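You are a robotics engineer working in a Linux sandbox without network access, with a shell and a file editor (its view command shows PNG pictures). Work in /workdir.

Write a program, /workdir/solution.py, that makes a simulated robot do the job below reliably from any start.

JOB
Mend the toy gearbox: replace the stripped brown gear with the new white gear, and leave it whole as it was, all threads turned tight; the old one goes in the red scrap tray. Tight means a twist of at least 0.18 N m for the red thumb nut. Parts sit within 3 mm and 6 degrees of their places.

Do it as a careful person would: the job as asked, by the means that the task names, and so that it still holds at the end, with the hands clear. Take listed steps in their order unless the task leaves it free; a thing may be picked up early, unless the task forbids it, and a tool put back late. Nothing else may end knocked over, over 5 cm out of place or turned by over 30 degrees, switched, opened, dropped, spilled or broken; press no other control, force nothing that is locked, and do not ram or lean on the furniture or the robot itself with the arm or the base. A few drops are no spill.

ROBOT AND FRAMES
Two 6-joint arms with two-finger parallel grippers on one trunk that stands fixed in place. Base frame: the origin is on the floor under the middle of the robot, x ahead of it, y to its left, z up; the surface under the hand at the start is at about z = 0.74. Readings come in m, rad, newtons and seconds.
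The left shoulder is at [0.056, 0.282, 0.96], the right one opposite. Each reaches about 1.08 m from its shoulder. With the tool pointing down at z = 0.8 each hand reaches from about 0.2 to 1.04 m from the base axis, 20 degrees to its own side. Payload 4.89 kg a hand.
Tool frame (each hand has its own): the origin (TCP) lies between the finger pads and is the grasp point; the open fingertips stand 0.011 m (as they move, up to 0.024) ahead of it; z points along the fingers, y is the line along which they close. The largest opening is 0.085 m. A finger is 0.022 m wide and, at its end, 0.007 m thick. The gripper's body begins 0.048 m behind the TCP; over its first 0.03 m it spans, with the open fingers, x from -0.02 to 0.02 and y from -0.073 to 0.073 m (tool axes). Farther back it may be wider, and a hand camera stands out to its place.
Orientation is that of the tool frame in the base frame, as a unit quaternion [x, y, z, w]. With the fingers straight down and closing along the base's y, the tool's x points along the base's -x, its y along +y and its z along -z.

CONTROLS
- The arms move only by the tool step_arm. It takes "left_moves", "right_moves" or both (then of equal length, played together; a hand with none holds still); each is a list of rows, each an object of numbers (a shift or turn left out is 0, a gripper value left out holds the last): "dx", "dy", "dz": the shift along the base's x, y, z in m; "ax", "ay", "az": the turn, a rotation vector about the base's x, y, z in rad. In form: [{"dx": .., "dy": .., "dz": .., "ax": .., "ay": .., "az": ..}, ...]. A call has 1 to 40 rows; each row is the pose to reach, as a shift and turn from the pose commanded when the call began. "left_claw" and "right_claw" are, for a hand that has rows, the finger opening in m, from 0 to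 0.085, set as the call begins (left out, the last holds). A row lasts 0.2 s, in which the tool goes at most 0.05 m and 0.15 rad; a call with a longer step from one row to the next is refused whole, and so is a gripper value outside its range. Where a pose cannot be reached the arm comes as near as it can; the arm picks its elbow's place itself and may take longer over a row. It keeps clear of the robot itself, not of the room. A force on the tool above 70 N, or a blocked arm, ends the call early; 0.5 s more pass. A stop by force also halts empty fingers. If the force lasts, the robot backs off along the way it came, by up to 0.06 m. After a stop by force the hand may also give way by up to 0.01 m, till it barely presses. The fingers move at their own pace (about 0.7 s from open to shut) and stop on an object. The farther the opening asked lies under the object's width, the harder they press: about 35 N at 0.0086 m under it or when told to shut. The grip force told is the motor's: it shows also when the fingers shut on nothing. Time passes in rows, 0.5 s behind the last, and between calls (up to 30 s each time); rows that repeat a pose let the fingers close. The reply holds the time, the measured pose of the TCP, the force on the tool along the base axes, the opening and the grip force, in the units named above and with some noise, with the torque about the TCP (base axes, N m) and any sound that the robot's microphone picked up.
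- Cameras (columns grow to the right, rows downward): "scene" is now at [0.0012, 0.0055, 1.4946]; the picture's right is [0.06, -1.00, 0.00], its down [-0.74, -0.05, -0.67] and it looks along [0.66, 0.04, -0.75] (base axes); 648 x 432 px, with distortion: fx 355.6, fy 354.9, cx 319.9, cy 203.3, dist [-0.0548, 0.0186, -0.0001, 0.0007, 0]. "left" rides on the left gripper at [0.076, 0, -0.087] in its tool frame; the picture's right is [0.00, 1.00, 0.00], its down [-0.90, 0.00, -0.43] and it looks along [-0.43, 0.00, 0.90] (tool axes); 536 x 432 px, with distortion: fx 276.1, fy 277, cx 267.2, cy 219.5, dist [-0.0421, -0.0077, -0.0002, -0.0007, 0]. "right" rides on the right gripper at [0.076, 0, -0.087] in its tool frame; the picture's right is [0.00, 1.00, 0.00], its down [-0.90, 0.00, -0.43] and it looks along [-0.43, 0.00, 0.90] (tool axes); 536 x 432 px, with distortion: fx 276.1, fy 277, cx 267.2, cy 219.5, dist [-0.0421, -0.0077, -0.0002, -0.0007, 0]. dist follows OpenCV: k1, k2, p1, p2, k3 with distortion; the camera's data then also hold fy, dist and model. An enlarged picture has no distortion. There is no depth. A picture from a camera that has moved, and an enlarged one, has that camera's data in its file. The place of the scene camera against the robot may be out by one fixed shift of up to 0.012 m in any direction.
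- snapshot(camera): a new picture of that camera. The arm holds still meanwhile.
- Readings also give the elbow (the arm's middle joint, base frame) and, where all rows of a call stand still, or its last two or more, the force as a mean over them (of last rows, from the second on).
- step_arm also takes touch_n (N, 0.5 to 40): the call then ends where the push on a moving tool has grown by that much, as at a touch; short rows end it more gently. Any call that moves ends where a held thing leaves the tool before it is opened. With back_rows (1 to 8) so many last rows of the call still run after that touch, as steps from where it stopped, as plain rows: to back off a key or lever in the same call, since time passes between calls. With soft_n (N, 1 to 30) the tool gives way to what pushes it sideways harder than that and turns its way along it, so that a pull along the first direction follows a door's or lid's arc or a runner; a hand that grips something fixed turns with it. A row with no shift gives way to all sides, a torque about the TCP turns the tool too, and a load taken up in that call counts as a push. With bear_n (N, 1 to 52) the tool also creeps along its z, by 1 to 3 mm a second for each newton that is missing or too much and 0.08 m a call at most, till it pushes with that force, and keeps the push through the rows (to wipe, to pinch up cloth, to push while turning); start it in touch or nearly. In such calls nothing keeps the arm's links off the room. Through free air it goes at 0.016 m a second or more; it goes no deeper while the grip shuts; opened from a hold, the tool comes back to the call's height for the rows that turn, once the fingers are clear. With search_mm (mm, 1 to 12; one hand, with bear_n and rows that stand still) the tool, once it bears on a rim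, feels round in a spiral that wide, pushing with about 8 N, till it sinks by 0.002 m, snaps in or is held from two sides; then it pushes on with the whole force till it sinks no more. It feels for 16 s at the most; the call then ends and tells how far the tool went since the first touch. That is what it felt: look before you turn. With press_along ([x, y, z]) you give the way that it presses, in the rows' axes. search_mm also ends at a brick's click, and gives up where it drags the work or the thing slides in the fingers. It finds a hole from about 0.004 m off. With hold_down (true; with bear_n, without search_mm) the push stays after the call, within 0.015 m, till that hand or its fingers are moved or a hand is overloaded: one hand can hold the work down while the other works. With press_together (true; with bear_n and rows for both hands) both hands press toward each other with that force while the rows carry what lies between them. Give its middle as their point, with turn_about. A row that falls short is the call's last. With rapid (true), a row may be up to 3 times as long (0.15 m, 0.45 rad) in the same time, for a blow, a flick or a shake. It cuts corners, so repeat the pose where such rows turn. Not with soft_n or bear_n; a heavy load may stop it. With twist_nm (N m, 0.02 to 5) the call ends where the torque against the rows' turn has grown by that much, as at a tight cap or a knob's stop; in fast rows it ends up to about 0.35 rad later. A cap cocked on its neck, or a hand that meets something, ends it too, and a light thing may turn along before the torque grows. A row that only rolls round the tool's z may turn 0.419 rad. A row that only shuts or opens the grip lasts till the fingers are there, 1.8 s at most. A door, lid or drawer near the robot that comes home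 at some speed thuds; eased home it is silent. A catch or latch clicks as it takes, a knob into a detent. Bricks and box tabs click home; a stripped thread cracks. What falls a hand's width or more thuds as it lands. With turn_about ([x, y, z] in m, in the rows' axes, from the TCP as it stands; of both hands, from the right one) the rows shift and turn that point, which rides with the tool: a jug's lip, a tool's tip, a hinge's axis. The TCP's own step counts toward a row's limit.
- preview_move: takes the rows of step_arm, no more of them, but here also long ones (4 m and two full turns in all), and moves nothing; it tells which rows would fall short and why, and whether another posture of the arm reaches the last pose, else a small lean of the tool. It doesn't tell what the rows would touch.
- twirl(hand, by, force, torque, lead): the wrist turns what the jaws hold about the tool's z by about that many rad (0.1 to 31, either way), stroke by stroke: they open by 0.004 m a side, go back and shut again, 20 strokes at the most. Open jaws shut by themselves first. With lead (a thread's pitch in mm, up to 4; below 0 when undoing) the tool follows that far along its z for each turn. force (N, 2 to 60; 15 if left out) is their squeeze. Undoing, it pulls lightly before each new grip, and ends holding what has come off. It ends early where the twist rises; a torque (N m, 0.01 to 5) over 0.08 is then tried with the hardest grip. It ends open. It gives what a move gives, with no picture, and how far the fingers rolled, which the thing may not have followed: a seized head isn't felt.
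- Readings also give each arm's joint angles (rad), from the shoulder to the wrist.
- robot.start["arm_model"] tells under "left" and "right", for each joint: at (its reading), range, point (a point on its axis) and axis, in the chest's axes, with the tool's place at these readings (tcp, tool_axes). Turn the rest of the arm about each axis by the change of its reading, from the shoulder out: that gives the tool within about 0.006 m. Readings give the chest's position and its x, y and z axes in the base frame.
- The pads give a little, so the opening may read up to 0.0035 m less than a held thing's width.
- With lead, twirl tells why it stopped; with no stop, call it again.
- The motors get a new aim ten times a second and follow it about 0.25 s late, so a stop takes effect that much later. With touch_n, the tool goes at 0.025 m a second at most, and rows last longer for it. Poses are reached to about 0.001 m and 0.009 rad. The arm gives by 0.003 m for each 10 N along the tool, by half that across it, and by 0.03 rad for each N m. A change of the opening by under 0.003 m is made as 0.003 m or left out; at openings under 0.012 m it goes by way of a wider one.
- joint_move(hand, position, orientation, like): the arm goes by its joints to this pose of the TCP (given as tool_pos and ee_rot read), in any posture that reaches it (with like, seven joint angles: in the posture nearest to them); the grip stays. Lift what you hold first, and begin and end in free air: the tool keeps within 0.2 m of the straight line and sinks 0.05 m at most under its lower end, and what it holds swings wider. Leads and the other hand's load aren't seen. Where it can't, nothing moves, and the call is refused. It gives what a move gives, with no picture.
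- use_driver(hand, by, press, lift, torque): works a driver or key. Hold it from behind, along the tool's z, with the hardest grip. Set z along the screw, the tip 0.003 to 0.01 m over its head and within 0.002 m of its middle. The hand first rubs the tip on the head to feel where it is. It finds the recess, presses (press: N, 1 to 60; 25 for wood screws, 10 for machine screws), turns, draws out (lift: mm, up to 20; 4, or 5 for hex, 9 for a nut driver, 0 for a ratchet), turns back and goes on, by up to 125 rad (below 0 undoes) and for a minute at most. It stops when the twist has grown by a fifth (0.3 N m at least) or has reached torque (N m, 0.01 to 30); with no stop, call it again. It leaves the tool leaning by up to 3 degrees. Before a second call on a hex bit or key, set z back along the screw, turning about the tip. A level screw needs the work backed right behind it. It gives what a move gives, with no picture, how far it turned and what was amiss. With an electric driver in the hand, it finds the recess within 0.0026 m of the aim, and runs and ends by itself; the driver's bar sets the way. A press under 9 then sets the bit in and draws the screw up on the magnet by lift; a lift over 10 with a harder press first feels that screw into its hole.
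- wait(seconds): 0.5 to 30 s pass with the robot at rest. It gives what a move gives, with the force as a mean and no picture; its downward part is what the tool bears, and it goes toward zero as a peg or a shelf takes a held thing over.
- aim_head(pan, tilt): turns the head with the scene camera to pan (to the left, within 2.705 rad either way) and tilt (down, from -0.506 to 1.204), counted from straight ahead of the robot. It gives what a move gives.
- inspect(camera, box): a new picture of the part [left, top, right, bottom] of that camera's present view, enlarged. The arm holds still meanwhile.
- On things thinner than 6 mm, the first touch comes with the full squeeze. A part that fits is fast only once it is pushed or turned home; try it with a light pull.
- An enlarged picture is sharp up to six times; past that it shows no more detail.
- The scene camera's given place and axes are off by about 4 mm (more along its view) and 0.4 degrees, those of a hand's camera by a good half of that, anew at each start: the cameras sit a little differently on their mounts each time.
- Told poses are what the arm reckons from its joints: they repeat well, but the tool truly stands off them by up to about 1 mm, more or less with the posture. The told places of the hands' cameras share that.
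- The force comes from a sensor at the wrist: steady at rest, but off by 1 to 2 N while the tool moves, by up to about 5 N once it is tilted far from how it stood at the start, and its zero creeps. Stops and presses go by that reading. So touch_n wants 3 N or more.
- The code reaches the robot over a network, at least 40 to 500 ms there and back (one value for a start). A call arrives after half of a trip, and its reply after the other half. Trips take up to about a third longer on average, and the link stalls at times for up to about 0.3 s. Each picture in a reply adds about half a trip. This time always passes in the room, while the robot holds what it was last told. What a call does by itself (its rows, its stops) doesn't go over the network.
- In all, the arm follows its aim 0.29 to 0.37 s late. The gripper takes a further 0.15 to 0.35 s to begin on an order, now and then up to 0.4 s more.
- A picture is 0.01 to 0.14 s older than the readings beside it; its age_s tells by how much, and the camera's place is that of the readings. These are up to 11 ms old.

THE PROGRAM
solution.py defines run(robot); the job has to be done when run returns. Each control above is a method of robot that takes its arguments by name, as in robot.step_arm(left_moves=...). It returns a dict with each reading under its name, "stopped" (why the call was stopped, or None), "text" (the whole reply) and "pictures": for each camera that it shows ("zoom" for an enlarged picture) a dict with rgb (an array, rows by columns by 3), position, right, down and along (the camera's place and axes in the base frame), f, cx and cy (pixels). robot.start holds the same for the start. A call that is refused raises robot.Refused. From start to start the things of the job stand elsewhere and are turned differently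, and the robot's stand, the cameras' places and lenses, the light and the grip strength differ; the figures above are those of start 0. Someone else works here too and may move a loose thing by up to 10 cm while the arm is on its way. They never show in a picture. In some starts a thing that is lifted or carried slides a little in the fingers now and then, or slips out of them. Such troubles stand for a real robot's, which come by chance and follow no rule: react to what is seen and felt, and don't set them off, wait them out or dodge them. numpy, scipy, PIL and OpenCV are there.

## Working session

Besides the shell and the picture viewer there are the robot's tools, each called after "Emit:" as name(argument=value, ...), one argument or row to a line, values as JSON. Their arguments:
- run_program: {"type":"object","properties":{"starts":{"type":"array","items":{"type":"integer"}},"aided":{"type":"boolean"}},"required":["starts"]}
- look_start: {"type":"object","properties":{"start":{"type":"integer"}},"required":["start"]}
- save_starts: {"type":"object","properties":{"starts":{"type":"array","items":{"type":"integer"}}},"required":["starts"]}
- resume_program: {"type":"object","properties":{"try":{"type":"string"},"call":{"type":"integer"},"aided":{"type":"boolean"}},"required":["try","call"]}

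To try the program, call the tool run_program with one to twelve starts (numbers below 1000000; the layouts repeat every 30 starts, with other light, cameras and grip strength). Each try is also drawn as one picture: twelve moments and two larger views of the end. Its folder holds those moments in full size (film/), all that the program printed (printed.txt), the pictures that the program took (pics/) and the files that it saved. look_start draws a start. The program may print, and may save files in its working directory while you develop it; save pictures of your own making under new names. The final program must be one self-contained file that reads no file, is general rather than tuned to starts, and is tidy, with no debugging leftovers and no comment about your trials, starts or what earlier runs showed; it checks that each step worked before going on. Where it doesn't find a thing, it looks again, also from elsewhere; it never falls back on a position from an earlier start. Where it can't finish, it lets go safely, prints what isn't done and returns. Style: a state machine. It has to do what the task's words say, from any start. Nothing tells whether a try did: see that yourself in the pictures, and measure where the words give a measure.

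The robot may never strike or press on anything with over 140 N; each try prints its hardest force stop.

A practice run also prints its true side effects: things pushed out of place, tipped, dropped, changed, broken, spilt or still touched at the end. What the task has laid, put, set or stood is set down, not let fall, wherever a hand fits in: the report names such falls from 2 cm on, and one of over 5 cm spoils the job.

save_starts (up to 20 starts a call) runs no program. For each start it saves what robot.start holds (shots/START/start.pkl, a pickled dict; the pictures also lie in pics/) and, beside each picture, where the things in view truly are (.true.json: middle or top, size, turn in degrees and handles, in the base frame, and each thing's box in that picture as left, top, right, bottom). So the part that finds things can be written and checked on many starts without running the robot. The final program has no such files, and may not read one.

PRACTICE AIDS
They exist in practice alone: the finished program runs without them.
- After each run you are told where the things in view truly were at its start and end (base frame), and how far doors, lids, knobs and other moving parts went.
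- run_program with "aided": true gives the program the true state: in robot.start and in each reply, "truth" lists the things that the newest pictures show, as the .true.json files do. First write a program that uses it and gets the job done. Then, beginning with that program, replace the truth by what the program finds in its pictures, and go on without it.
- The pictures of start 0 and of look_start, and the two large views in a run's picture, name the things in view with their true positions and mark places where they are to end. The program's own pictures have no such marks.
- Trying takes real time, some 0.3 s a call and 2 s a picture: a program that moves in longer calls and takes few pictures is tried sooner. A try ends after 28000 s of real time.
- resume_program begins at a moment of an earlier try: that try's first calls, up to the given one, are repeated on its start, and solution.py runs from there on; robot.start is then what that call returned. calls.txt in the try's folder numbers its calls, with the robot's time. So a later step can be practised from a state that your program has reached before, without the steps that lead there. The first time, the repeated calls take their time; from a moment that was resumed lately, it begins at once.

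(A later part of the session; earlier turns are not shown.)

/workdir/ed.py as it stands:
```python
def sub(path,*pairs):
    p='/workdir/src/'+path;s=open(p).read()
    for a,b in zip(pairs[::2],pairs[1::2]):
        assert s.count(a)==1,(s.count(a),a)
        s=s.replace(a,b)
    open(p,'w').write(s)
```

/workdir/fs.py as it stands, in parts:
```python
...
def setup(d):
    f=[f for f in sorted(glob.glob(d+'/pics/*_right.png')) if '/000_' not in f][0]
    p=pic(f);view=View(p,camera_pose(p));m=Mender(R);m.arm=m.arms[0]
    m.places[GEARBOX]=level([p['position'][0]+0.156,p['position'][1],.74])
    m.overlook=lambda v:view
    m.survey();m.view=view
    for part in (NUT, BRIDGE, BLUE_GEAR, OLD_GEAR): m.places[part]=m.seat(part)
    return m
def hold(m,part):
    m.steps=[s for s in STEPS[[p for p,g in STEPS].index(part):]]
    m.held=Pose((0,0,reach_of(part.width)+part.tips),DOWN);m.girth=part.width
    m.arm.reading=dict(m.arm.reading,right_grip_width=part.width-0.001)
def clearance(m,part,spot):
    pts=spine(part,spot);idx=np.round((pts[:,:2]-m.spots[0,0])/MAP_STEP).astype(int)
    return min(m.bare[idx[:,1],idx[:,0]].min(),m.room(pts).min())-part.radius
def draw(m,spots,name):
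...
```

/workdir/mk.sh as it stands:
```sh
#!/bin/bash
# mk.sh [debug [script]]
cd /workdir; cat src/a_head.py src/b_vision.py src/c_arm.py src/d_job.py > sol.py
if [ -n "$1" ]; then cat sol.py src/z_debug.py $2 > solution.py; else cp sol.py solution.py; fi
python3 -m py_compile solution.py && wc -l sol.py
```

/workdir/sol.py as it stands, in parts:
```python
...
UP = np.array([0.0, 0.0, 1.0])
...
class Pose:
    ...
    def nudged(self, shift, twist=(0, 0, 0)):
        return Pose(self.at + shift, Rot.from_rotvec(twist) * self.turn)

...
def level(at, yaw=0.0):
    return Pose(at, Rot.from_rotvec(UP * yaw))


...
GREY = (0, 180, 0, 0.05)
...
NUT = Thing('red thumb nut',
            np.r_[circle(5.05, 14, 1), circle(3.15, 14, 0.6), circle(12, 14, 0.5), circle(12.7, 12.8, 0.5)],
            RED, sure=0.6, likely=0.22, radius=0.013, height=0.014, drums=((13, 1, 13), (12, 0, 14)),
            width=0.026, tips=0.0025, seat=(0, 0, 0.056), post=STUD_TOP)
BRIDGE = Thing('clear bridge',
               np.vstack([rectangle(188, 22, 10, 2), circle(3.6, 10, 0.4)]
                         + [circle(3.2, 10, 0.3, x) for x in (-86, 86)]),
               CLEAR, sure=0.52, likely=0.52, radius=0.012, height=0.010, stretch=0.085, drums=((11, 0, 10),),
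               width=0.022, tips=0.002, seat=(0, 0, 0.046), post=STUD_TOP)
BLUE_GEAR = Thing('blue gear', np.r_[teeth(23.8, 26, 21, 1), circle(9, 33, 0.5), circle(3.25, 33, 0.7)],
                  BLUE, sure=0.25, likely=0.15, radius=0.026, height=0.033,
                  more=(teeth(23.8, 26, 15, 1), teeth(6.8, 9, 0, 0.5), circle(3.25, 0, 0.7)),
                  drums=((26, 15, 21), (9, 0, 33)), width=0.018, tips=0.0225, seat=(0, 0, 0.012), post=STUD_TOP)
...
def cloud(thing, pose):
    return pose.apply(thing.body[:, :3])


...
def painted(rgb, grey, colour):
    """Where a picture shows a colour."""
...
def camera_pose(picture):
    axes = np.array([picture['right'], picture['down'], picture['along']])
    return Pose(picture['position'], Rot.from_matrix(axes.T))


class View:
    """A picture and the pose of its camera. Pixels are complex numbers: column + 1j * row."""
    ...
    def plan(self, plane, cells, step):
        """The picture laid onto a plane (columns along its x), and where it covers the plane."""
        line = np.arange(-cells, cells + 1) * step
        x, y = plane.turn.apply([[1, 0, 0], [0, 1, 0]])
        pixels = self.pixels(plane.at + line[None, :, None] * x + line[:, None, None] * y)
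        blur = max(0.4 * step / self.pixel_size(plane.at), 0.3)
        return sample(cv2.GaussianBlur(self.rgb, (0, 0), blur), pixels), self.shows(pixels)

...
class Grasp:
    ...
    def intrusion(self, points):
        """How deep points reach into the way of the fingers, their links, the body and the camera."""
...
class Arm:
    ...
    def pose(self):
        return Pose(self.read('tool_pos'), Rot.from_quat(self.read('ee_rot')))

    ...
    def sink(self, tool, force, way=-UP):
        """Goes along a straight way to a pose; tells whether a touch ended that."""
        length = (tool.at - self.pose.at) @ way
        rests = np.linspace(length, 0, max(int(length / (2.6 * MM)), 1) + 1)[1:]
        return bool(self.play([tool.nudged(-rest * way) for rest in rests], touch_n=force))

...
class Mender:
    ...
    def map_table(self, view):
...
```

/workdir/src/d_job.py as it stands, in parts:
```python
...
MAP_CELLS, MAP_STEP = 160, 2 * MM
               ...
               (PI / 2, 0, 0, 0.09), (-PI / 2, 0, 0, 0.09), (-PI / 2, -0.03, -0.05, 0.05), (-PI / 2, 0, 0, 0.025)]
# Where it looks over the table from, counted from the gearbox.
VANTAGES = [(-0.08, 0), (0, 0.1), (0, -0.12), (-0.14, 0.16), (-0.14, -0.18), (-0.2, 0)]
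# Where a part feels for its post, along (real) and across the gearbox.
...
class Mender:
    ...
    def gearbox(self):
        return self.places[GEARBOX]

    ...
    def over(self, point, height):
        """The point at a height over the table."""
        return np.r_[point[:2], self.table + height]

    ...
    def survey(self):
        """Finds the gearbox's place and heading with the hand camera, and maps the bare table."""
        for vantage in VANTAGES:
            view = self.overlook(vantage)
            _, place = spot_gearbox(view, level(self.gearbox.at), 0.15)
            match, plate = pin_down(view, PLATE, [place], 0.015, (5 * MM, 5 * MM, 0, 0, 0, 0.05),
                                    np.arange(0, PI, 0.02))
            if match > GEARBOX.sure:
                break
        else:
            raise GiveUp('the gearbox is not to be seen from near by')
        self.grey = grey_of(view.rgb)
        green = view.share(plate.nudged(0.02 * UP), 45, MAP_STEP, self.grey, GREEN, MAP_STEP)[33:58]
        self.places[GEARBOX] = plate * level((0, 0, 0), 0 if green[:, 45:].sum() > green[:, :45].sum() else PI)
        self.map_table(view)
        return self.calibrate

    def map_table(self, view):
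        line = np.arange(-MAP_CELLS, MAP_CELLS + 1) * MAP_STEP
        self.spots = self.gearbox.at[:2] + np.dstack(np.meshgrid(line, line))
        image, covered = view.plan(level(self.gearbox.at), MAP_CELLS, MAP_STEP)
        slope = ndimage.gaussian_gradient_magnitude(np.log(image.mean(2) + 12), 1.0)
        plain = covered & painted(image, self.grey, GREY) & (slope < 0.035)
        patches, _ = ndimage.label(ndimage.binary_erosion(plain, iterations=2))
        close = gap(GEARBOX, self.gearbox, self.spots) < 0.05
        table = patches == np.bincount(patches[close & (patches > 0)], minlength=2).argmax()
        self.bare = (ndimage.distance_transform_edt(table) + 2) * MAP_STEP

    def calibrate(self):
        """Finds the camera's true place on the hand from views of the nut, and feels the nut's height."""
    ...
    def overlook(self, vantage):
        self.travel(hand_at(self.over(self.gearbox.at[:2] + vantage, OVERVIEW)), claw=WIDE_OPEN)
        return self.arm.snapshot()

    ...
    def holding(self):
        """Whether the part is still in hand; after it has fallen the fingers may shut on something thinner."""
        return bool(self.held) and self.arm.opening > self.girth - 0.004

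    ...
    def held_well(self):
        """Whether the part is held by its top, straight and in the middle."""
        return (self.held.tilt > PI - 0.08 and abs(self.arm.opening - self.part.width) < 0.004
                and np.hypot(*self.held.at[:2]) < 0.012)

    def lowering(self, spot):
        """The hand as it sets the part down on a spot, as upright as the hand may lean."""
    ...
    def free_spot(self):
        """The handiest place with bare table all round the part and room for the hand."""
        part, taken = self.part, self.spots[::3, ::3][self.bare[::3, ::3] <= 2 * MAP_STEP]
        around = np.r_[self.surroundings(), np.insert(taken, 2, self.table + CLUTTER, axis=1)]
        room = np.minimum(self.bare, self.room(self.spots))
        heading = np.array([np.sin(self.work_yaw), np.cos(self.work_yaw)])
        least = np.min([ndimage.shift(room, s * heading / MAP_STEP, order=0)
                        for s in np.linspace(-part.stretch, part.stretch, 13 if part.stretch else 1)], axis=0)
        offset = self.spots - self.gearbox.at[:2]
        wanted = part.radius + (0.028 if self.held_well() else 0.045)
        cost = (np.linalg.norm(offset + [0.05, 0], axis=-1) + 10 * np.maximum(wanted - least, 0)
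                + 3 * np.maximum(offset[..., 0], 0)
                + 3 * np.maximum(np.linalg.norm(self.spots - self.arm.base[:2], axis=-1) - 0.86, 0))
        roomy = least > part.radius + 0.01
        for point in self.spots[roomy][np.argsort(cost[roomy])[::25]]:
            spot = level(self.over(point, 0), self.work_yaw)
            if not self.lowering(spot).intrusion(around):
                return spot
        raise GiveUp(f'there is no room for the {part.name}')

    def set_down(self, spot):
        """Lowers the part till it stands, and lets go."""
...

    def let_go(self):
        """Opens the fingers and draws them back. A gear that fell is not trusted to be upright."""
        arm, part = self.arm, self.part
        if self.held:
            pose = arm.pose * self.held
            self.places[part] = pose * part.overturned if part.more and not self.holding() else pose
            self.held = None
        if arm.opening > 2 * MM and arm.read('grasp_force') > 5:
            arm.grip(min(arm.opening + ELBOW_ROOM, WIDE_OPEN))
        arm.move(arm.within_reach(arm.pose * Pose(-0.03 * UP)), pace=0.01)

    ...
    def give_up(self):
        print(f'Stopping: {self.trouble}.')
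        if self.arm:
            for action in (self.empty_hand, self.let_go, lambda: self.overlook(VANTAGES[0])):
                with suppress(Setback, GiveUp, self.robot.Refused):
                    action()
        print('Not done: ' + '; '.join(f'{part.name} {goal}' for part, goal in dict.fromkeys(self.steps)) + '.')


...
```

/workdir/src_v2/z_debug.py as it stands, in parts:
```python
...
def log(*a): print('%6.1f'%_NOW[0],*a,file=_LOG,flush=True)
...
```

Emit:
run_program(
  starts=[172,160,37,148,35,150,178,169,174,149,168,176],
  aided=true,
)

```text
start 172: the program ran to its end; ended at 29 s after 16 calls; force stops 0; side effects: none; picture: runs/050_start172/film.png
truly, at the start (base frame, m): gearbox case middle [0.722, -0.03, 0.776], turned -90.0 degrees; new white gear middle [0.602, -0.06, 0.751], turned 54.0 degrees; orange gear middle [0.722, -0.059, 0.759], turned -90.0 degrees; green gear middle [0.722, -0.092, 0.762], turned -90.0 degrees; blue gear middle [0.722, -0.03, 0.768], turned -90.0 degrees; clear bridge middle [0.722, -0.03, 0.791], turned -90.0 degrees; red thumb nut middle [0.722, -0.03, 0.803], turned -90.0 degrees; stripped brown gear middle [0.722, 0.003, 0.763], turned -90.0 degrees; scrap tray top [0.602, 0.061, 0.744], turned -88.0 degrees; red lamp lens middle [0.587, -0.405, 0.747], turned -90.0 degrees; green power button middle [0.587, -0.46, 0.752], turned -90.0 degrees; red scrap tray middle [0.602, 0.061, 0.752], turned -88.0 degrees; circuit board middle [0.702, -0.395, 0.748], turned 0.0 degrees
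truly, at the end (base frame, m): gearbox case middle [0.722, -0.03, 0.776], turned -90.0 degrees; new white gear middle [0.602, -0.06, 0.751], turned 54.0 degrees; orange gear middle [0.722, -0.059, 0.759], turned -90.0 degrees; green gear middle [0.722, -0.092, 0.762], turned -90.0 degrees; blue gear middle [0.722, -0.03, 0.768], turned -90.0 degrees; clear bridge middle [0.722, -0.03, 0.791], turned -90.0 degrees; red thumb nut middle [0.722, -0.03, 0.803], turned -90.0 degrees; stripped brown gear middle [0.722, 0.003, 0.763], turned -90.0 degrees; scrap tray top [0.602, 0.061, 0.744], turned -88.0 degrees; red lamp lens middle [0.587, -0.405, 0.747], turned -90.0 degrees; circuit board middle [0.702, -0.395, 0.748], turned 0.0 degrees; green power button middle [0.587, -0.46, 0.752], turned -90.0 degrees; red scrap tray middle [0.602, 0.061, 0.752], turned -88.0 degrees; gearbox leaflet middle [0.948, -0.126, 0.873], turned -93.0 degrees; handset case middle [0.597, -0.58, 0.748], turned -90.0 degrees
VERDICT  t=28 []

start 160: the program ran to its end; ended at 27 s after 16 calls; force stops 0; side effects: none; picture: runs/050_start160/film.png
truly, at the start (base frame, m): gearbox case middle [0.772, -0.13, 0.776], turned -90.0 degrees; new white gear middle [0.635, -0.228, 0.751], turned -58.0 degrees; orange gear middle [0.772, -0.159, 0.759], turned -90.0 degrees; green gear middle [0.772, -0.192, 0.762], turned -90.0 degrees; blue gear middle [0.772, -0.13, 0.768], turned -90.0 degrees; clear bridge middle [0.772, -0.13, 0.791], turned -90.0 degrees; red thumb nut middle [0.772, -0.13, 0.803], turned -90.0 degrees; stripped brown gear middle [0.772, -0.097, 0.763], turned -90.0 degrees; scrap tray top [0.629, -0.013, 0.744], turned -98.0 degrees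; red scrap tray middle [0.629, -0.013, 0.752], turned -98.0 degrees; red lamp lens middle [0.637, -0.505, 0.747], turned -90.0 degrees; green power button middle [0.637, -0.56, 0.752], turned -90.0 degrees; circuit board middle [0.752, -0.495, 0.748], turned 0.0 degrees
truly, at the end (base frame, m): gearbox case middle [0.772, -0.13, 0.776], turned -90.0 degrees; new white gear middle [0.635, -0.228, 0.751], turned -58.0 degrees; orange gear middle [0.772, -0.159, 0.759], turned -90.0 degrees; green gear middle [0.772, -0.192, 0.762], turned -90.0 degrees; blue gear middle [0.772, -0.13, 0.768], turned -90.0 degrees; clear bridge middle [0.772, -0.13, 0.791], turned -90.0 degrees; red thumb nut middle [0.772, -0.13, 0.803], turned -90.0 degrees; stripped brown gear middle [0.772, -0.097, 0.763], turned -90.0 degrees; scrap tray top [0.629, -0.013, 0.744], turned -98.0 degrees; red lamp lens middle [0.637, -0.505, 0.747], turned -90.0 degrees; circuit board middle [0.752, -0.495, 0.748], turned 0.0 degrees; green power button middle [0.637, -0.56, 0.752], turned -90.0 degrees; red scrap tray middle [0.629, -0.013, 0.752], turned -98.0 degrees; handset case middle [0.647, -0.68, 0.748], turned -90.0 degrees
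VERDICT  t=27 []

start 37: the program ran to its end; ended at 26 s after 16 calls; force stops 0; side effects: none; picture: runs/050_start37/film.png
truly, at the start (base frame, m): gearbox case middle [0.822, -0.13, 0.776], turned -90.0 degrees; new white gear middle [0.757, -0.325, 0.751], turned -96.0 degrees; orange gear middle [0.822, -0.158, 0.759], turned -90.0 degrees; green gear middle [0.822, -0.191, 0.762], turned -90.0 degrees; blue gear middle [0.822, -0.13, 0.768], turned -90.0 degrees; clear bridge middle [0.822, -0.13, 0.791], turned -90.0 degrees; red thumb nut middle [0.822, -0.13, 0.803], turned -90.0 degrees; stripped brown gear middle [0.822, -0.096, 0.763], turned -90.0 degrees; scrap tray top [0.704, -0.024, 0.744], turned -117.0 degrees; red lamp lens middle [0.687, -0.505, 0.747], turned -90.0 degrees; green power button middle [0.687, -0.56, 0.752], turned -90.0 degrees; circuit board middle [0.802, -0.495, 0.748], turned 0.0 degrees; handset case middle [0.697, -0.68, 0.748], turned -90.0 degrees; red scrap tray middle [0.704, -0.024, 0.752], turned -117.0 degrees; handset cover middle [0.927, -0.68, 0.76], turned -90.0 degrees; nine-volt battery middle [0.697, -0.82, 0.748], turned -90.0 degrees
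truly, at the end (base frame, m): gearbox case middle [0.822, -0.13, 0.776], turned -90.0 degrees; new white gear middle [0.757, -0.325, 0.751], turned -96.0 degrees; orange gear middle [0.822, -0.158, 0.759], turned -90.0 degrees; green gear middle [0.822, -0.191, 0.762], turned -90.0 degrees; blue gear middle [0.822, -0.13, 0.768], turned -90.0 degrees; clear bridge middle [0.822, -0.13, 0.791], turned -90.0 degrees; red thumb nut middle [0.822, -0.13, 0.803], turned -90.0 degrees; stripped brown gear middle [0.822, -0.096, 0.763], turned -90.0 degrees; scrap tray top [0.704, -0.024, 0.744], turned -117.0 degrees; red lamp lens middle [0.687, -0.505, 0.747], turned -90.0 degrees; circuit board middle [0.802, -0.495, 0.748], turned 0.0 degrees; green power button middle [0.687, -0.56, 0.752], turned -90.0 degrees; gearbox leaflet middle [1.004, -0.21, 0.873], turned -91.0 degrees; red scrap tray middle [0.704, -0.024, 0.752], turned -117.0 degrees
VERDICT  t=26 []

start 148: the program ran to its end; ended at 30 s after 16 calls; force stops 0; side effects: none; picture: runs/050_start148/film.png
truly, at the start (base frame, m): gearbox case middle [0.672, -0.03, 0.776], turned -90.0 degrees; new white gear middle [0.515, -0.013, 0.751], turned 72.0 degrees; orange gear middle [0.672, -0.059, 0.759], turned -90.0 degrees; green gear middle [0.672, -0.092, 0.762], turned -90.0 degrees; blue gear middle [0.672, -0.03, 0.768], turned -90.0 degrees; clear bridge middle [0.672, -0.03, 0.791], turned -90.0 degrees; red thumb nut middle [0.672, -0.03, 0.803], turned -90.0 degrees; stripped brown gear middle [0.672, 0.003, 0.763], turned -90.0 degrees; scrap tray top [0.553, 0.141, 0.744], turned -99.0 degrees; red scrap tray middle [0.553, 0.141, 0.752], turned -99.0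 degrees; circuit board middle [0.652, -0.395, 0.748], turned 0.0 degrees; red lamp lens middle [0.537, -0.405, 0.747], turned -90.0 degrees; gearbox leaflet middle [0.891, -0.103, 0.873], turned -73.0 degrees; green power button middle [0.537, -0.46, 0.752], turned -90.0 degrees
truly, at the end (base frame, m): gearbox case middle [0.672, -0.03, 0.776], turned -90.0 degrees; new white gear middle [0.515, -0.013, 0.751], turned 72.0 degrees; orange gear middle [0.672, -0.059, 0.759], turned -90.0 degrees; green gear middle [0.672, -0.092, 0.762], turned -90.0 degrees; blue gear middle [0.672, -0.03, 0.768], turned -90.0 degrees; clear bridge middle [0.672, -0.03, 0.791], turned -90.0 degrees; red thumb nut middle [0.672, -0.03, 0.803], turned -90.0 degrees; stripped brown gear middle [0.672, 0.003, 0.763], turned -90.0 degrees; scrap tray top [0.553, 0.141, 0.744], turned -99.0 degrees; red lamp lens middle [0.537, -0.405, 0.747], turned -90.0 degrees; circuit board middle [0.652, -0.395, 0.748], turned 0.0 degrees; green power button middle [0.537, -0.46, 0.752], turned -90.0 degrees; gearbox leaflet middle [0.891, -0.103, 0.873], turned -73.0 degrees; red scrap tray middle [0.553, 0.141, 0.752], turned -99.0 degrees
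VERDICT  t=29 []

start 35: the program ran to its end; ended at 27 s after 16 calls; force stops 0; side effects: none; picture: runs/050_start35/film.png
truly, at the start (base frame, m): gearbox case middle [0.872, -0.03, 0.776], turned -90.0 degrees; new white gear middle [0.806, -0.239, 0.751], turned 180.0 degrees; orange gear middle [0.872, -0.059, 0.759], turned -90.0 degrees; green gear middle [0.872, -0.092, 0.762], turned -90.0 degrees; blue gear middle [0.872, -0.03, 0.768], turned -90.0 degrees; clear bridge middle [0.872, -0.03, 0.791], turned -90.0 degrees; red thumb nut middle [0.872, -0.03, 0.803], turned -90.0 degrees; stripped brown gear middle [0.872, 0.003, 0.763], turned -90.0 degrees; scrap tray top [0.971, 0.005, 0.744], turned -179.0 degrees; red lamp lens middle [0.737, -0.405, 0.747], turned -90.0 degrees; green power button middle [0.737, -0.46, 0.752], turned -90.0 degrees; circuit board middle [0.852, -0.395, 0.748], turned 0.0 degrees; handset case middle [0.747, -0.58, 0.748], turned -90.0 degrees
truly, at the end (base frame, m): gearbox case middle [0.872, -0.03, 0.776], turned -90.0 degrees; new white gear middle [0.806, -0.239, 0.751], turned 180.0 degrees; orange gear middle [0.872, -0.059, 0.759], turned -90.0 degrees; green gear middle [0.872, -0.092, 0.762], turned -90.0 degrees; blue gear middle [0.872, -0.03, 0.768], turned -90.0 degrees; clear bridge middle [0.872, -0.03, 0.791], turned -90.0 degrees; red thumb nut middle [0.872, -0.03, 0.803], turned -90.0 degrees; stripped brown gear middle [0.872, 0.003, 0.763], turned -90.0 degrees; scrap tray top [0.971, 0.005, 0.744], turned -179.0 degrees; red lamp lens middle [0.737, -0.405, 0.747], turned -90.0 degrees; circuit board middle [0.852, -0.395, 0.748], turned 0.0 degrees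; green power button middle [0.737, -0.46, 0.752], turned -90.0 degrees; red scrap tray middle [0.971, 0.005, 0.752], turned -179.0 degrees
VERDICT  t=26 []

start 150: the program ran to its end; ended at 27 s after 16 calls; force stops 0; side effects: none; picture: runs/050_start150/film.png
truly, at the start (base frame, m): gearbox case middle [0.722, 0.02, 0.776], turned -90.0 degrees; new white gear middle [0.615, 0.086, 0.751], turned 137.0 degrees; orange gear middle [0.722, -0.009, 0.759], turned -90.0 degrees; green gear middle [0.722, -0.042, 0.762], turned -90.0 degrees; blue gear middle [0.722, 0.02, 0.768], turned -90.0 degrees; clear bridge middle [0.722, 0.02, 0.791], turned -90.0 degrees; red thumb nut middle [0.722, 0.02, 0.803], turned -90.0 degrees; stripped brown gear middle [0.722, 0.053, 0.763], turned -90.0 degrees; scrap tray top [0.59, 0.222, 0.744], turned -88.0 degrees; red scrap tray middle [0.59, 0.222, 0.752], turned -88.0 degrees; red lamp lens middle [0.587, -0.355, 0.747], turned -90.0 degrees; circuit board middle [0.702, -0.345, 0.748], turned 0.0 degrees; green power button middle [0.587, -0.41, 0.752], turned -90.0 degrees
truly, at the end (base frame, m): gearbox case middle [0.722, 0.02, 0.776], turned -90.0 degrees; new white gear middle [0.615, 0.086, 0.751], turned 137.0 degrees; orange gear middle [0.722, -0.009, 0.759], turned -90.0 degrees; green gear middle [0.722, -0.042, 0.762], turned -90.0 degrees; blue gear middle [0.722, 0.02, 0.768], turned -90.0 degrees; clear bridge middle [0.722, 0.02, 0.791], turned -90.0 degrees; red thumb nut middle [0.722, 0.02, 0.803], turned -90.0 degrees; stripped brown gear middle [0.722, 0.053, 0.763], turned -90.0 degrees; scrap tray top [0.59, 0.222, 0.744], turned -88.0 degrees; red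 lamp lens middle [0.587, -0.355, 0.747], turned -90.0 degrees; circuit board middle [0.702, -0.345, 0.748], turned 0.0 degrees; green power button middle [0.587, -0.41, 0.752], turned -90.0 degrees; gearbox leaflet middle [0.996, -0.08, 0.873], turned -82.0 degrees
VERDICT  t=27 []

start 178: the program ran to its end; ended at 28 s after 16 calls; force stops 0; side effects: none; picture: runs/050_start178/film.png
truly, at the start (base frame, m): gearbox case middle [0.672, -0.03, 0.776], turned -90.0 degrees; new white gear middle [0.515, -0.013, 0.751], turned 72.0 degrees; orange gear middle [0.672, -0.058, 0.759], turned -90.0 degrees; green gear middle [0.672, -0.091, 0.762], turned -90.0 degrees; blue gear middle [0.672, -0.03, 0.768], turned -90.0 degrees; clear bridge middle [0.672, -0.03, 0.791], turned -90.0 degrees; red thumb nut middle [0.672, -0.03, 0.803], turned -90.0 degrees; stripped brown gear middle [0.672, 0.004, 0.763], turned -90.0 degrees; scrap tray top [0.553, 0.141, 0.744], turned -99.0 degrees; circuit board middle [0.652, -0.395, 0.748], turned 0.0 degrees; red scrap tray middle [0.553, 0.141, 0.752], turned -99.0 degrees; red lamp lens middle [0.537, -0.405, 0.747], turned -90.0 degrees; gearbox leaflet middle [0.891, -0.102, 0.873], turned -73.0 degrees; green power button middle [0.537, -0.46, 0.752], turned -90.0 degrees; handset cover middle [0.777, -0.58, 0.76], turned -90.0 degrees; handset leaflet middle [0.941, -0.58, 0.873], turned -90.0 degrees
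truly, at the end (base frame, m): gearbox case middle [0.672, -0.03, 0.776], turned -90.0 degrees; new white gear middle [0.515, -0.013, 0.751], turned 72.0 degrees; orange gear middle [0.672, -0.058, 0.759], turned -90.0 degrees; green gear middle [0.672, -0.091, 0.762], turned -90.0 degrees; blue gear middle [0.672, -0.03, 0.768], turned -90.0 degrees; clear bridge middle [0.672, -0.03, 0.791], turned -90.0 degrees; red thumb nut middle [0.672, -0.03, 0.803], turned -90.0 degrees; stripped brown gear middle [0.672, 0.004, 0.763], turned -90.0 degrees; scrap tray top [0.553, 0.141, 0.744], turned -99.0 degrees; red lamp lens middle [0.537, -0.405, 0.747], turned -90.0 degrees; circuit board middle [0.652, -0.395, 0.748], turned 0.0 degrees; green power button middle [0.537, -0.46, 0.752], turned -90.0 degrees; gearbox leaflet middle [0.891, -0.102, 0.873], turned -73.0 degrees; red scrap tray middle [0.553, 0.141, 0.752], turned -99.0 degrees; handset case middle [0.547, -0.58, 0.748], turned -90.0 degrees
VERDICT  t=28 []

start 169: the program ran to its end; ended at 33 s after 16 calls; force stops 0; side effects: none; picture: runs/050_start169/film.png
truly, at the start (base frame, m): gearbox case middle [0.872, -0.03, 0.776], turned -90.0 degrees; new white gear middle [0.713, -0.047, 0.751], turned -150.0 degrees; orange gear middle [0.872, -0.059, 0.759], turned -90.0 degrees; green gear middle [0.872, -0.092, 0.762], turned -90.0 degrees; blue gear middle [0.872, -0.03, 0.768], turned -90.0 degrees; clear bridge middle [0.872, -0.03, 0.791], turned -90.0 degrees; red thumb nut middle [0.872, -0.03, 0.803], turned -90.0 degrees; stripped brown gear middle [0.872, 0.003, 0.763], turned -90.0 degrees; scrap tray top [0.782, 0.174, 0.744], turned -78.0 degrees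; red scrap tray middle [0.782, 0.174, 0.752], turned -78.0 degrees; red lamp lens middle [0.737, -0.405, 0.747], turned -90.0 degrees; green power button middle [0.737, -0.46, 0.752], turned -90.0 degrees; circuit board middle [0.852, -0.395, 0.748], turned 0.0 degrees
truly, at the end (base frame, m): gearbox case middle [0.872, -0.03, 0.776], turned -90.0 degrees; new white gear middle [0.713, -0.047, 0.751], turned -150.0 degrees; orange gear middle [0.872, -0.059, 0.759], turned -90.0 degrees; green gear middle [0.872, -0.092, 0.762], turned -90.0 degrees; blue gear middle [0.872, -0.03, 0.768], turned -90.0 degrees; clear bridge middle [0.872, -0.03, 0.791], turned -90.0 degrees; red thumb nut middle [0.872, -0.03, 0.803], turned -90.0 degrees; stripped brown gear middle [0.872, 0.003, 0.763], turned -90.0 degrees; scrap tray top [0.782, 0.174, 0.744], turned -78.0 degrees; red lamp lens middle [0.737, -0.405, 0.747], turned -90.0 degrees; circuit board middle [0.852, -0.395, 0.748], turned 0.0 degrees; green power button middle [0.737, -0.46, 0.752], turned -90.0 degrees
VERDICT  t=32 []

start 174: the program ran to its end; ended at 29 s after 16 calls; force stops 0; side effects: none; picture: runs/050_start174/film.png
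truly, at the start (base frame, m): gearbox case middle [0.772, -0.03, 0.776], turned -90.0 degrees; new white gear middle [0.874, -0.133, 0.751], turned -53.0 degrees; orange gear middle [0.772, -0.059, 0.759], turned -90.0 degrees; green gear middle [0.772, -0.092, 0.762], turned -90.0 degrees; blue gear middle [0.772, -0.03, 0.768], turned -90.0 degrees; clear bridge middle [0.772, -0.03, 0.791], turned -90.0 degrees; red thumb nut middle [0.772, -0.03, 0.803], turned -90.0 degrees; stripped brown gear middle [0.772, 0.003, 0.763], turned -90.0 degrees; scrap tray top [0.623, 0.1, 0.744], turned -87.0 degrees; red lamp lens middle [0.637, -0.405, 0.747], turned -90.0 degrees; green power button middle [0.637, -0.46, 0.752], turned -90.0 degrees; red scrap tray middle [0.623, 0.1, 0.752], turned -87.0 degrees; circuit board middle [0.752, -0.395, 0.748], turned 0.0 degrees; handset case middle [0.647, -0.58, 0.748], turned -90.0 degrees
truly, at the end (base frame, m): gearbox case middle [0.772, -0.03, 0.776], turned -90.0 degrees; new white gear middle [0.874, -0.133, 0.751], turned -53.0 degrees; orange gear middle [0.772, -0.059, 0.759], turned -90.0 degrees; green gear middle [0.772, -0.092, 0.762], turned -90.0 degrees; blue gear middle [0.772, -0.03, 0.768], turned -90.0 degrees; clear bridge middle [0.772, -0.03, 0.791], turned -90.0 degrees; red thumb nut middle [0.772, -0.03, 0.803], turned -90.0 degrees; stripped brown gear middle [0.772, 0.003, 0.763], turned -90.0 degrees; scrap tray top [0.623, 0.1, 0.744], turned -87.0 degrees; red lamp lens middle [0.637, -0.405, 0.747], turned -90.0 degrees; circuit board middle [0.752, -0.395, 0.748], turned 0.0 degrees; green power button middle [0.637, -0.46, 0.752], turned -90.0 degrees; red scrap tray middle [0.623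, 0.1, 0.752], turned -87.0 degrees
VERDICT  t=29 []

start 149: the program ran to its end; ended at 26 s after 16 calls; force stops 0; side effects: none; picture: runs/050_start149/film.png
truly, at the start (base frame, m): gearbox case middle [0.822, -0.18, 0.776], turned -90.0 degrees; new white gear middle [0.728, -0.304, 0.751], turned -88.0 degrees; orange gear middle [0.822, -0.208, 0.759], turned -90.0 degrees; green gear middle [0.822, -0.241, 0.762], turned -90.0 degrees; blue gear middle [0.822, -0.18, 0.768], turned -90.0 degrees; clear bridge middle [0.822, -0.18, 0.791], turned -90.0 degrees; red thumb nut middle [0.822, -0.18, 0.803], turned -90.0 degrees; stripped brown gear middle [0.822, -0.146, 0.763], turned -90.0 degrees; scrap tray top [0.702, -0.08, 0.744], turned -121.0 degrees; red scrap tray middle [0.702, -0.08, 0.752], turned -121.0 degrees; red lamp lens middle [0.687, -0.555, 0.747], turned -90.0 degrees; green power button middle [0.687, -0.61, 0.752], turned -90.0 degrees; circuit board middle [0.802, -0.545, 0.748], turned 0.0 degrees
truly, at the end (base frame, m): gearbox case middle [0.822, -0.18, 0.776], turned -90.0 degrees; new white gear middle [0.728, -0.304, 0.751], turned -88.0 degrees; orange gear middle [0.822, -0.208, 0.759], turned -90.0 degrees; green gear middle [0.822, -0.241, 0.762], turned -90.0 degrees; blue gear middle [0.822, -0.18, 0.768], turned -90.0 degrees; clear bridge middle [0.822, -0.18, 0.791], turned -90.0 degrees; red thumb nut middle [0.822, -0.18, 0.803], turned -90.0 degrees; stripped brown gear middle [0.822, -0.146, 0.763], turned -90.0 degrees; scrap tray top [0.702, -0.08, 0.744], turned -121.0 degrees; red lamp lens middle [0.687, -0.555, 0.747], turned -90.0 degrees; circuit board middle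 [0.802, -0.545, 0.748], turned 0.0 degrees; green power button middle [0.687, -0.61, 0.752], turned -90.0 degrees; red scrap tray middle [0.702, -0.08, 0.752], turned -121.0 degrees
VERDICT  t=26 []

start 168: the program ran to its end; ended at 30 s after 16 calls; force stops 0; side effects: none; picture: runs/050_start168/film.png
truly, at the start (base frame, m): gearbox case middle [0.772, -0.08, 0.776], turned -90.0 degrees; new white gear middle [0.699, -0.263, 0.751], turned 97.0 degrees; orange gear middle [0.772, -0.108, 0.759], turned -90.0 degrees; green gear middle [0.772, -0.141, 0.762], turned -90.0 degrees; blue gear middle [0.772, -0.08, 0.768], turned -90.0 degrees; clear bridge middle [0.772, -0.08, 0.791], turned -90.0 degrees; red thumb nut middle [0.772, -0.08, 0.803], turned -90.0 degrees; stripped brown gear middle [0.772, -0.046, 0.763], turned -90.0 degrees; scrap tray top [0.657, -0.004, 0.744], turned 61.0 degrees; red lamp lens middle [0.637, -0.455, 0.747], turned -90.0 degrees; circuit board middle [0.752, -0.445, 0.748], turned 0.0 degrees; green power button middle [0.637, -0.51, 0.752], turned -90.0 degrees; red scrap tray middle [0.657, -0.004, 0.752], turned 61.0 degrees; handset case middle [0.647, -0.63, 0.748], turned -90.0 degrees; gearbox leaflet middle [0.97, -0.075, 0.873], turned -74.0 degrees; handset cover middle [0.877, -0.63, 0.76], turned -90.0 degrees
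truly, at the end (base frame, m): gearbox case middle [0.772, -0.08, 0.776], turned -90.0 degrees; new white gear middle [0.699, -0.263, 0.751], turned 97.0 degrees; orange gear middle [0.772, -0.108, 0.759], turned -90.0 degrees; green gear middle [0.772, -0.141, 0.762], turned -90.0 degrees; blue gear middle [0.772, -0.08, 0.768], turned -90.0 degrees; clear bridge middle [0.772, -0.08, 0.791], turned -90.0 degrees; red thumb nut middle [0.772, -0.08, 0.803], turned -90.0 degrees; stripped brown gear middle [0.772, -0.046, 0.763], turned -90.0 degrees; scrap tray top [0.657, -0.004, 0.744], turned 61.0 degrees; red lamp lens middle [0.637, -0.455, 0.747], turned -90.0 degrees; circuit board middle [0.752, -0.445, 0.748], turned 0.0 degrees; green power button middle [0.637, -0.51, 0.752], turned -90.0 degrees; red scrap tray middle [0.657, -0.004, 0.752], turned 61.0 degrees; gearbox leaflet middle [0.97, -0.075, 0.873], turned -74.0 degrees
VERDICT  t=29 []

start 176: the program ran to its end; ended at 28 s after 16 calls; force stops 0; side effects: none; picture: runs/050_start176/film.png
truly, at the start (base frame, m): gearbox case middle [0.722, -0.03, 0.776], turned -90.0 degrees; new white gear middle [0.704, -0.264, 0.751], turned 142.0 degrees; orange gear middle [0.722, -0.058, 0.759], turned -90.0 degrees; green gear middle [0.722, -0.091, 0.762], turned -90.0 degrees; blue gear middle [0.722, -0.03, 0.768], turned -90.0 degrees; clear bridge middle [0.722, -0.03, 0.791], turned -90.0 degrees; red thumb nut middle [0.722, -0.03, 0.803], turned -90.0 degrees; stripped brown gear middle [0.722, 0.004, 0.763], turned -90.0 degrees; scrap tray top [0.587, -0.04, 0.744], turned -90.0 degrees; circuit board middle [0.702, -0.395, 0.748], turned 0.0 degrees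; red lamp lens middle [0.587, -0.405, 0.747], turned -90.0 degrees; green power button middle [0.587, -0.46, 0.752], turned -90.0 degrees; red scrap tray middle [0.587, -0.04, 0.752], turned -90.0 degrees; handset case middle [0.597, -0.58, 0.748], turned -90.0 degrees; handset cover middle [0.827, -0.58, 0.76], turned -90.0 degrees
truly, at the end (base frame, m): gearbox case middle [0.722, -0.03, 0.776], turned -90.0 degrees; new white gear middle [0.704, -0.264, 0.751], turned 142.0 degrees; orange gear middle [0.722, -0.058, 0.759], turned -90.0 degrees; green gear middle [0.722, -0.091, 0.762], turned -90.0 degrees; blue gear middle [0.722, -0.03, 0.768], turned -90.0 degrees; clear bridge middle [0.722, -0.03, 0.791], turned -90.0 degrees; red thumb nut middle [0.722, -0.03, 0.803], turned -90.0 degrees; stripped brown gear middle [0.722, 0.004, 0.763], turned -90.0 degrees; scrap tray top [0.587, -0.04, 0.744], turned -90.0 degrees; red scrap tray middle [0.587, -0.04, 0.752], turned -90.0 degrees; red lamp lens middle [0.587, -0.405, 0.747], turned -90.0 degrees; circuit board middle [0.702, -0.395, 0.748], turned 0.0 degrees; green power button middle [0.587, -0.46, 0.752], turned -90.0 degrees; gearbox leaflet middle [0.944, -0.042, 0.873], turned -88.0 degrees
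VERDICT  t=28 []
```

```bash
cd /workdir && cat > fs2.py <<'E'
from fs import *
def views(d):
    return [View(p,camera_pose(p)) for p in map(pic,[f for f in sorted(glob.glob(d+'/pics/*_right.png')) if '/000_' not in f])]
if __name__=='__main__':
  rows=[]
  for d in [f'runs/050_start{n}' for n in (172,160,148,35,169)]:
    m=setup(d);row=[]
    for i,v in enumerate(views(d)):
        m.view=v;m.map_table(v);row.append(cv2.resize(draw(m,[],d[9:]+' v%d'%i),None,fx=.85,fy=.85,interpolation=cv2.INTER_AREA))
    rows.append(np.hstack(row))
  Image.fromarray(np.vstack(rows)).save('my/fs2.png')
E
python3 fs2.py
```

```text
(no output)
```

View /workdir/my/fs2.png

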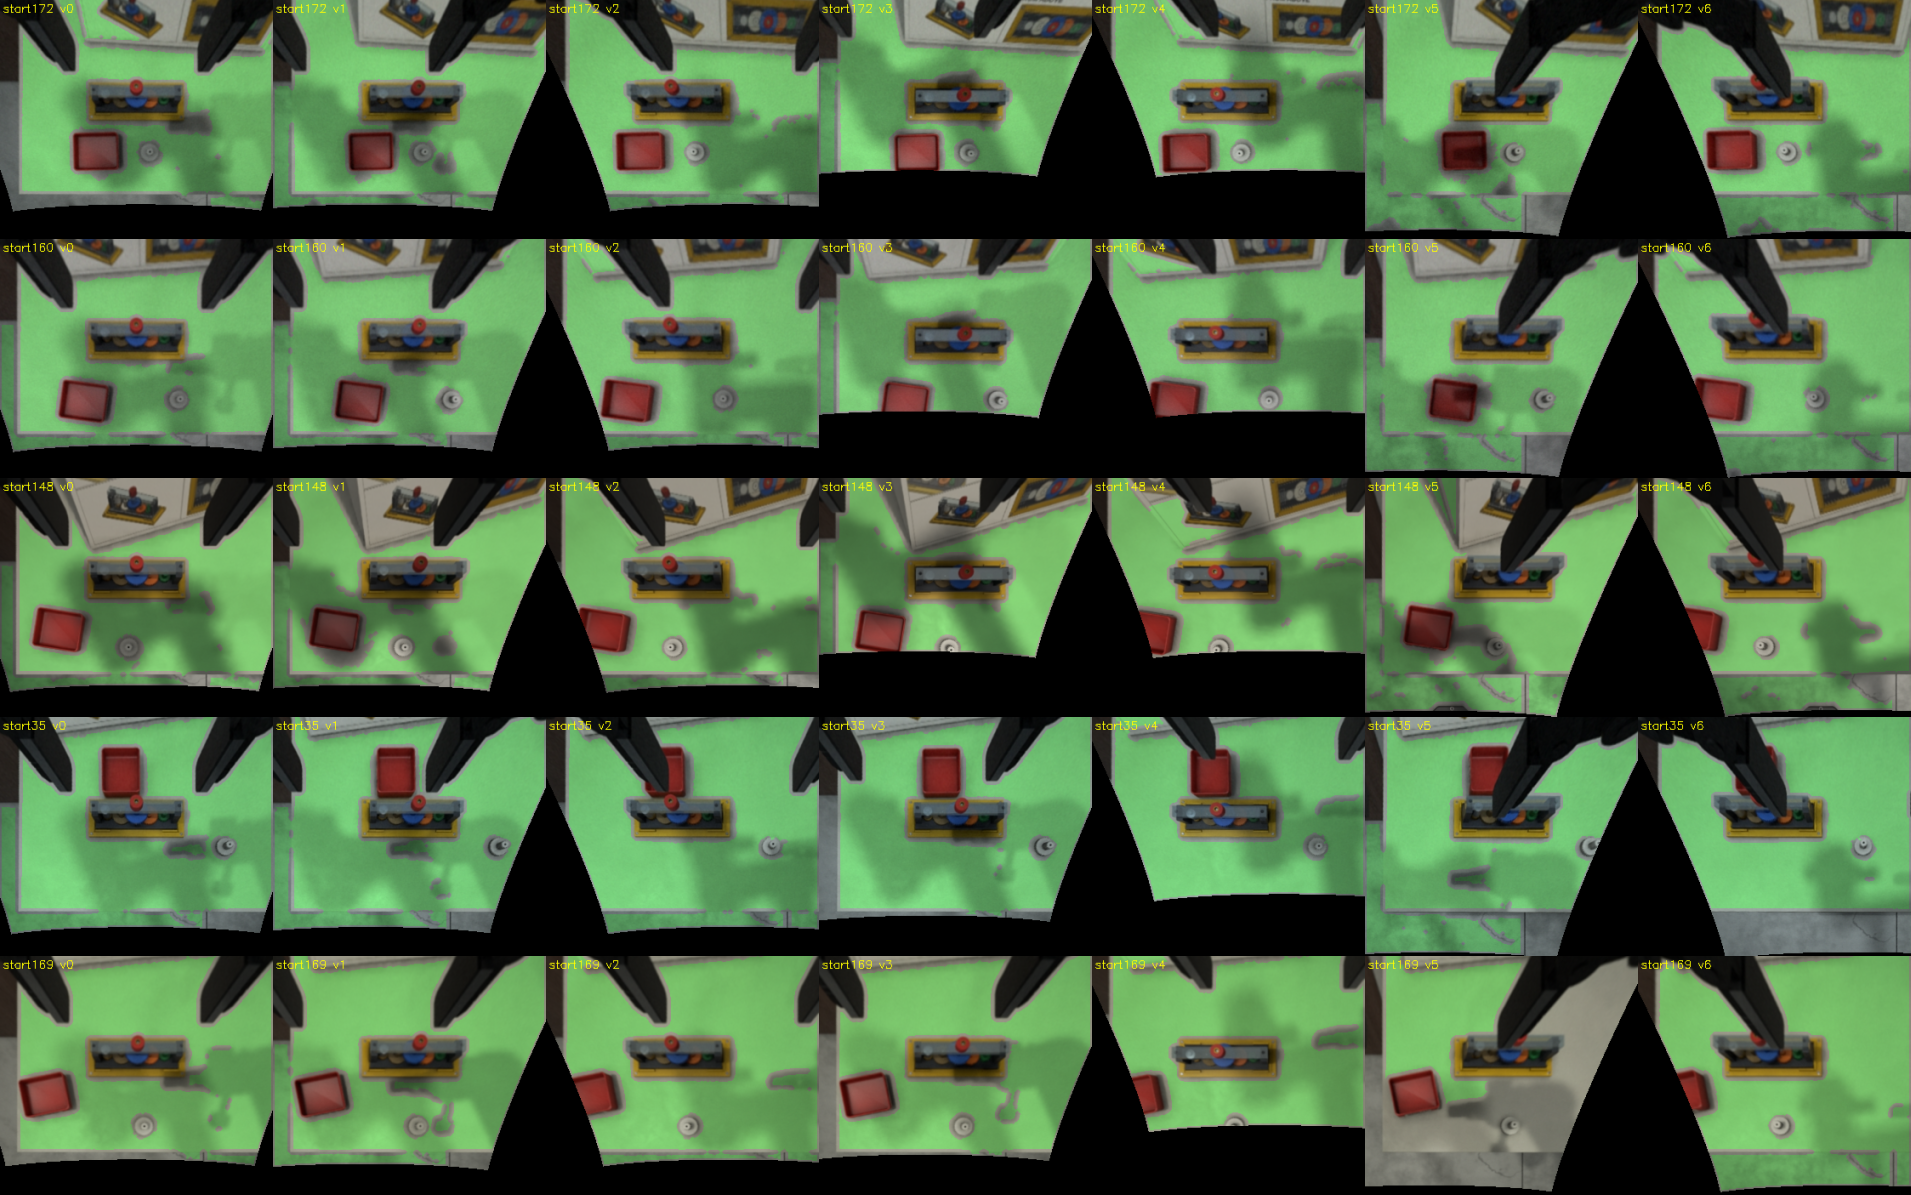

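```bash
cd /workdir && python3 - <<'E'
from ed import sub
sub('d_job.py',
'''        self.map_table(view)
        return self.calibrate

    def map_table(self, view):
        line = np.arange(-MAP_CELLS, MAP_CELLS + 1) * MAP_STEP
        self.spots = self.gearbox.at[:2] + np.dstack(np.meshgrid(line, line))
        image, covered = view.plan(level(self.gearbox.at), MAP_CELLS, MAP_STEP)
        slope = ndimage.gaussian_gradient_magnitude(np.log(image.mean(2) + 12), 1.0)
        plain = covered & painted(image, self.grey, GREY) & (slope < 0.035)
        patches, _ = ndimage.label(ndimage.binary_erosion(plain, iterations=2))
''','''        return self.map_table

    def map_table(self):
        """Maps the bare table. The arm's shadow has edges too, but it moves: so several views take a vote."""
        line = np.arange(-MAP_CELLS, MAP_CELLS + 1) * MAP_STEP
        self.spots, votes = self.gearbox.at[:2] + np.dstack(np.meshgrid(line, line)), []
        for vantage in MAP_VIEWS:
            image, covered = self.overlook(vantage).plan(level(self.gearbox.at), MAP_CELLS, MAP_STEP)
            slope = ndimage.gaussian_gradient_magnitude(np.log(image.mean(2) + 12), 1.0)
            votes.append(covered & painted(image, self.grey, GREY) & (slope < 0.035))
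        patches, _ = ndimage.label(ndimage.binary_erosion(np.mean(votes, axis=0) > 0.5, iterations=2))
''',
'''        self.bare = (ndimage.distance_transform_edt(table) + 2) * MAP_STEP
''','''        self.bare = (ndimage.distance_transform_edt(table) + 2) * MAP_STEP
        return self.calibrate
''',
'''place and heading with the hand camera, and maps the bare table."""''','''place and heading with the hand camera."""''',
'''# Where it looks over the table from, counted from the gearbox.
''','''# Where it looks over the table from, counted from the gearbox: to map it, and to search it.
MAP_VIEWS = [(-0.08, -0.12), (-0.08, 0.1), (-0.08, 0)]
''',
'''        heading = np.array([np.sin(self.work_yaw), np.cos(self.work_yaw)])
        least = np.min([ndimage.shift(room, s * heading / MAP_STEP, order=0)
                        for s in np.linspace(-part.stretch, part.stretch, 13 if part.stretch else 1)], axis=0)
        offset = self.spots - self.gearbox.at[:2]
        wanted = part.radius + (0.028 if self.held_well() else 0.045)
        cost = (np.linalg.norm(offset + [0.05, 0], axis=-1) + 10 * np.maximum(wanted - least, 0)
                + 3 * np.maximum(offset[..., 0], 0)
                + 3 * np.maximum(np.linalg.norm(self.spots - self.arm.base[:2], axis=-1) - 0.86, 0))
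        roomy = least > part.radius + 0.01
        for point in self.spots[roomy][np.argsort(cost[roomy])[::25]]:
            spot = level(self.over(point, 0), self.work_yaw)
            if not self.lowering(spot).intrusion(around):
                return spot
''','''        offset = self.spots - self.gearbox.at[:2]
        remoteness = (np.linalg.norm(offset + [0.05, 0], axis=-1) + 3 * np.maximum(offset[..., 0], 0)
                      + 3 * np.maximum(np.linalg.norm(self.spots - self.arm.base[:2], axis=-1) - 0.86, 0))
        wanted = part.radius + (0.028 if self.held_well() else 0.045)
        for yaw in (self.work_yaw, 0.0, self.work_yaw / 2):
            least = np.min([ndimage.shift(room, s * np.array([np.sin(yaw), np.cos(yaw)]) / MAP_STEP, order=0)
                            for s in np.linspace(-part.stretch, part.stretch, 13 if part.stretch else 1)], axis=0)
            cost, roomy = remoteness + 10 * np.maximum(wanted - least, 0), least > part.radius + 0.01
            for point in self.spots[roomy][np.argsort(cost[roomy])[::25]]:
                spot = level(self.over(point, 0), yaw)
                if not self.lowering(spot).intrusion(around):
                    return spot
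''',
'''    def let_go(self):
''','''    def lower(self):
        """Takes a part in hand straight down, till something bears it."""
        if self.holding():
            lowest = cloud(self.part, self.arm.pose * self.held)[:, 2].min()
            self.arm.sink(self.arm.pose.nudged((self.table - 0.005 - lowest) * UP), 3.5)

    def let_go(self):
''',
'''(self.empty_hand, self.let_go, lambda''','''(self.empty_hand, self.lower, self.let_go, lambda''')
E
./mk.sh
cat > fs3.py <<'E'
from fs import *
from fs2 import views
def one(d):
    vs=views(d);m=setup(d)
    it=iter([vs[2],vs[1],vs[0]]);m.overlook=lambda v:next(it);m.map_table()
    out=[];spots=[]
    for part in (NUT,BRIDGE,BLUE_GEAR):
        hold(m,part)
        try: s=m.free_spot()
        except (GiveUp,Setback) as e: out.append(-1);continue
        out.append(round(clearance(m,part,s)*1e3));m.places[part]=s;spots.append((part,s))
    return draw(m,spots,'%s %s'%(d[14:],out))
if __name__=='__main__':
    from multiprocessing import Pool
    ims=Pool(2).map(one,sorted(glob.glob('runs/050*')))
    Image.fromarray(np.vstack([np.hstack(ims[i:i+6]) for i in (0,6)])).save('my/fs3.png')
E
python3 fs3.py
```

```text
1327 sol.py
```

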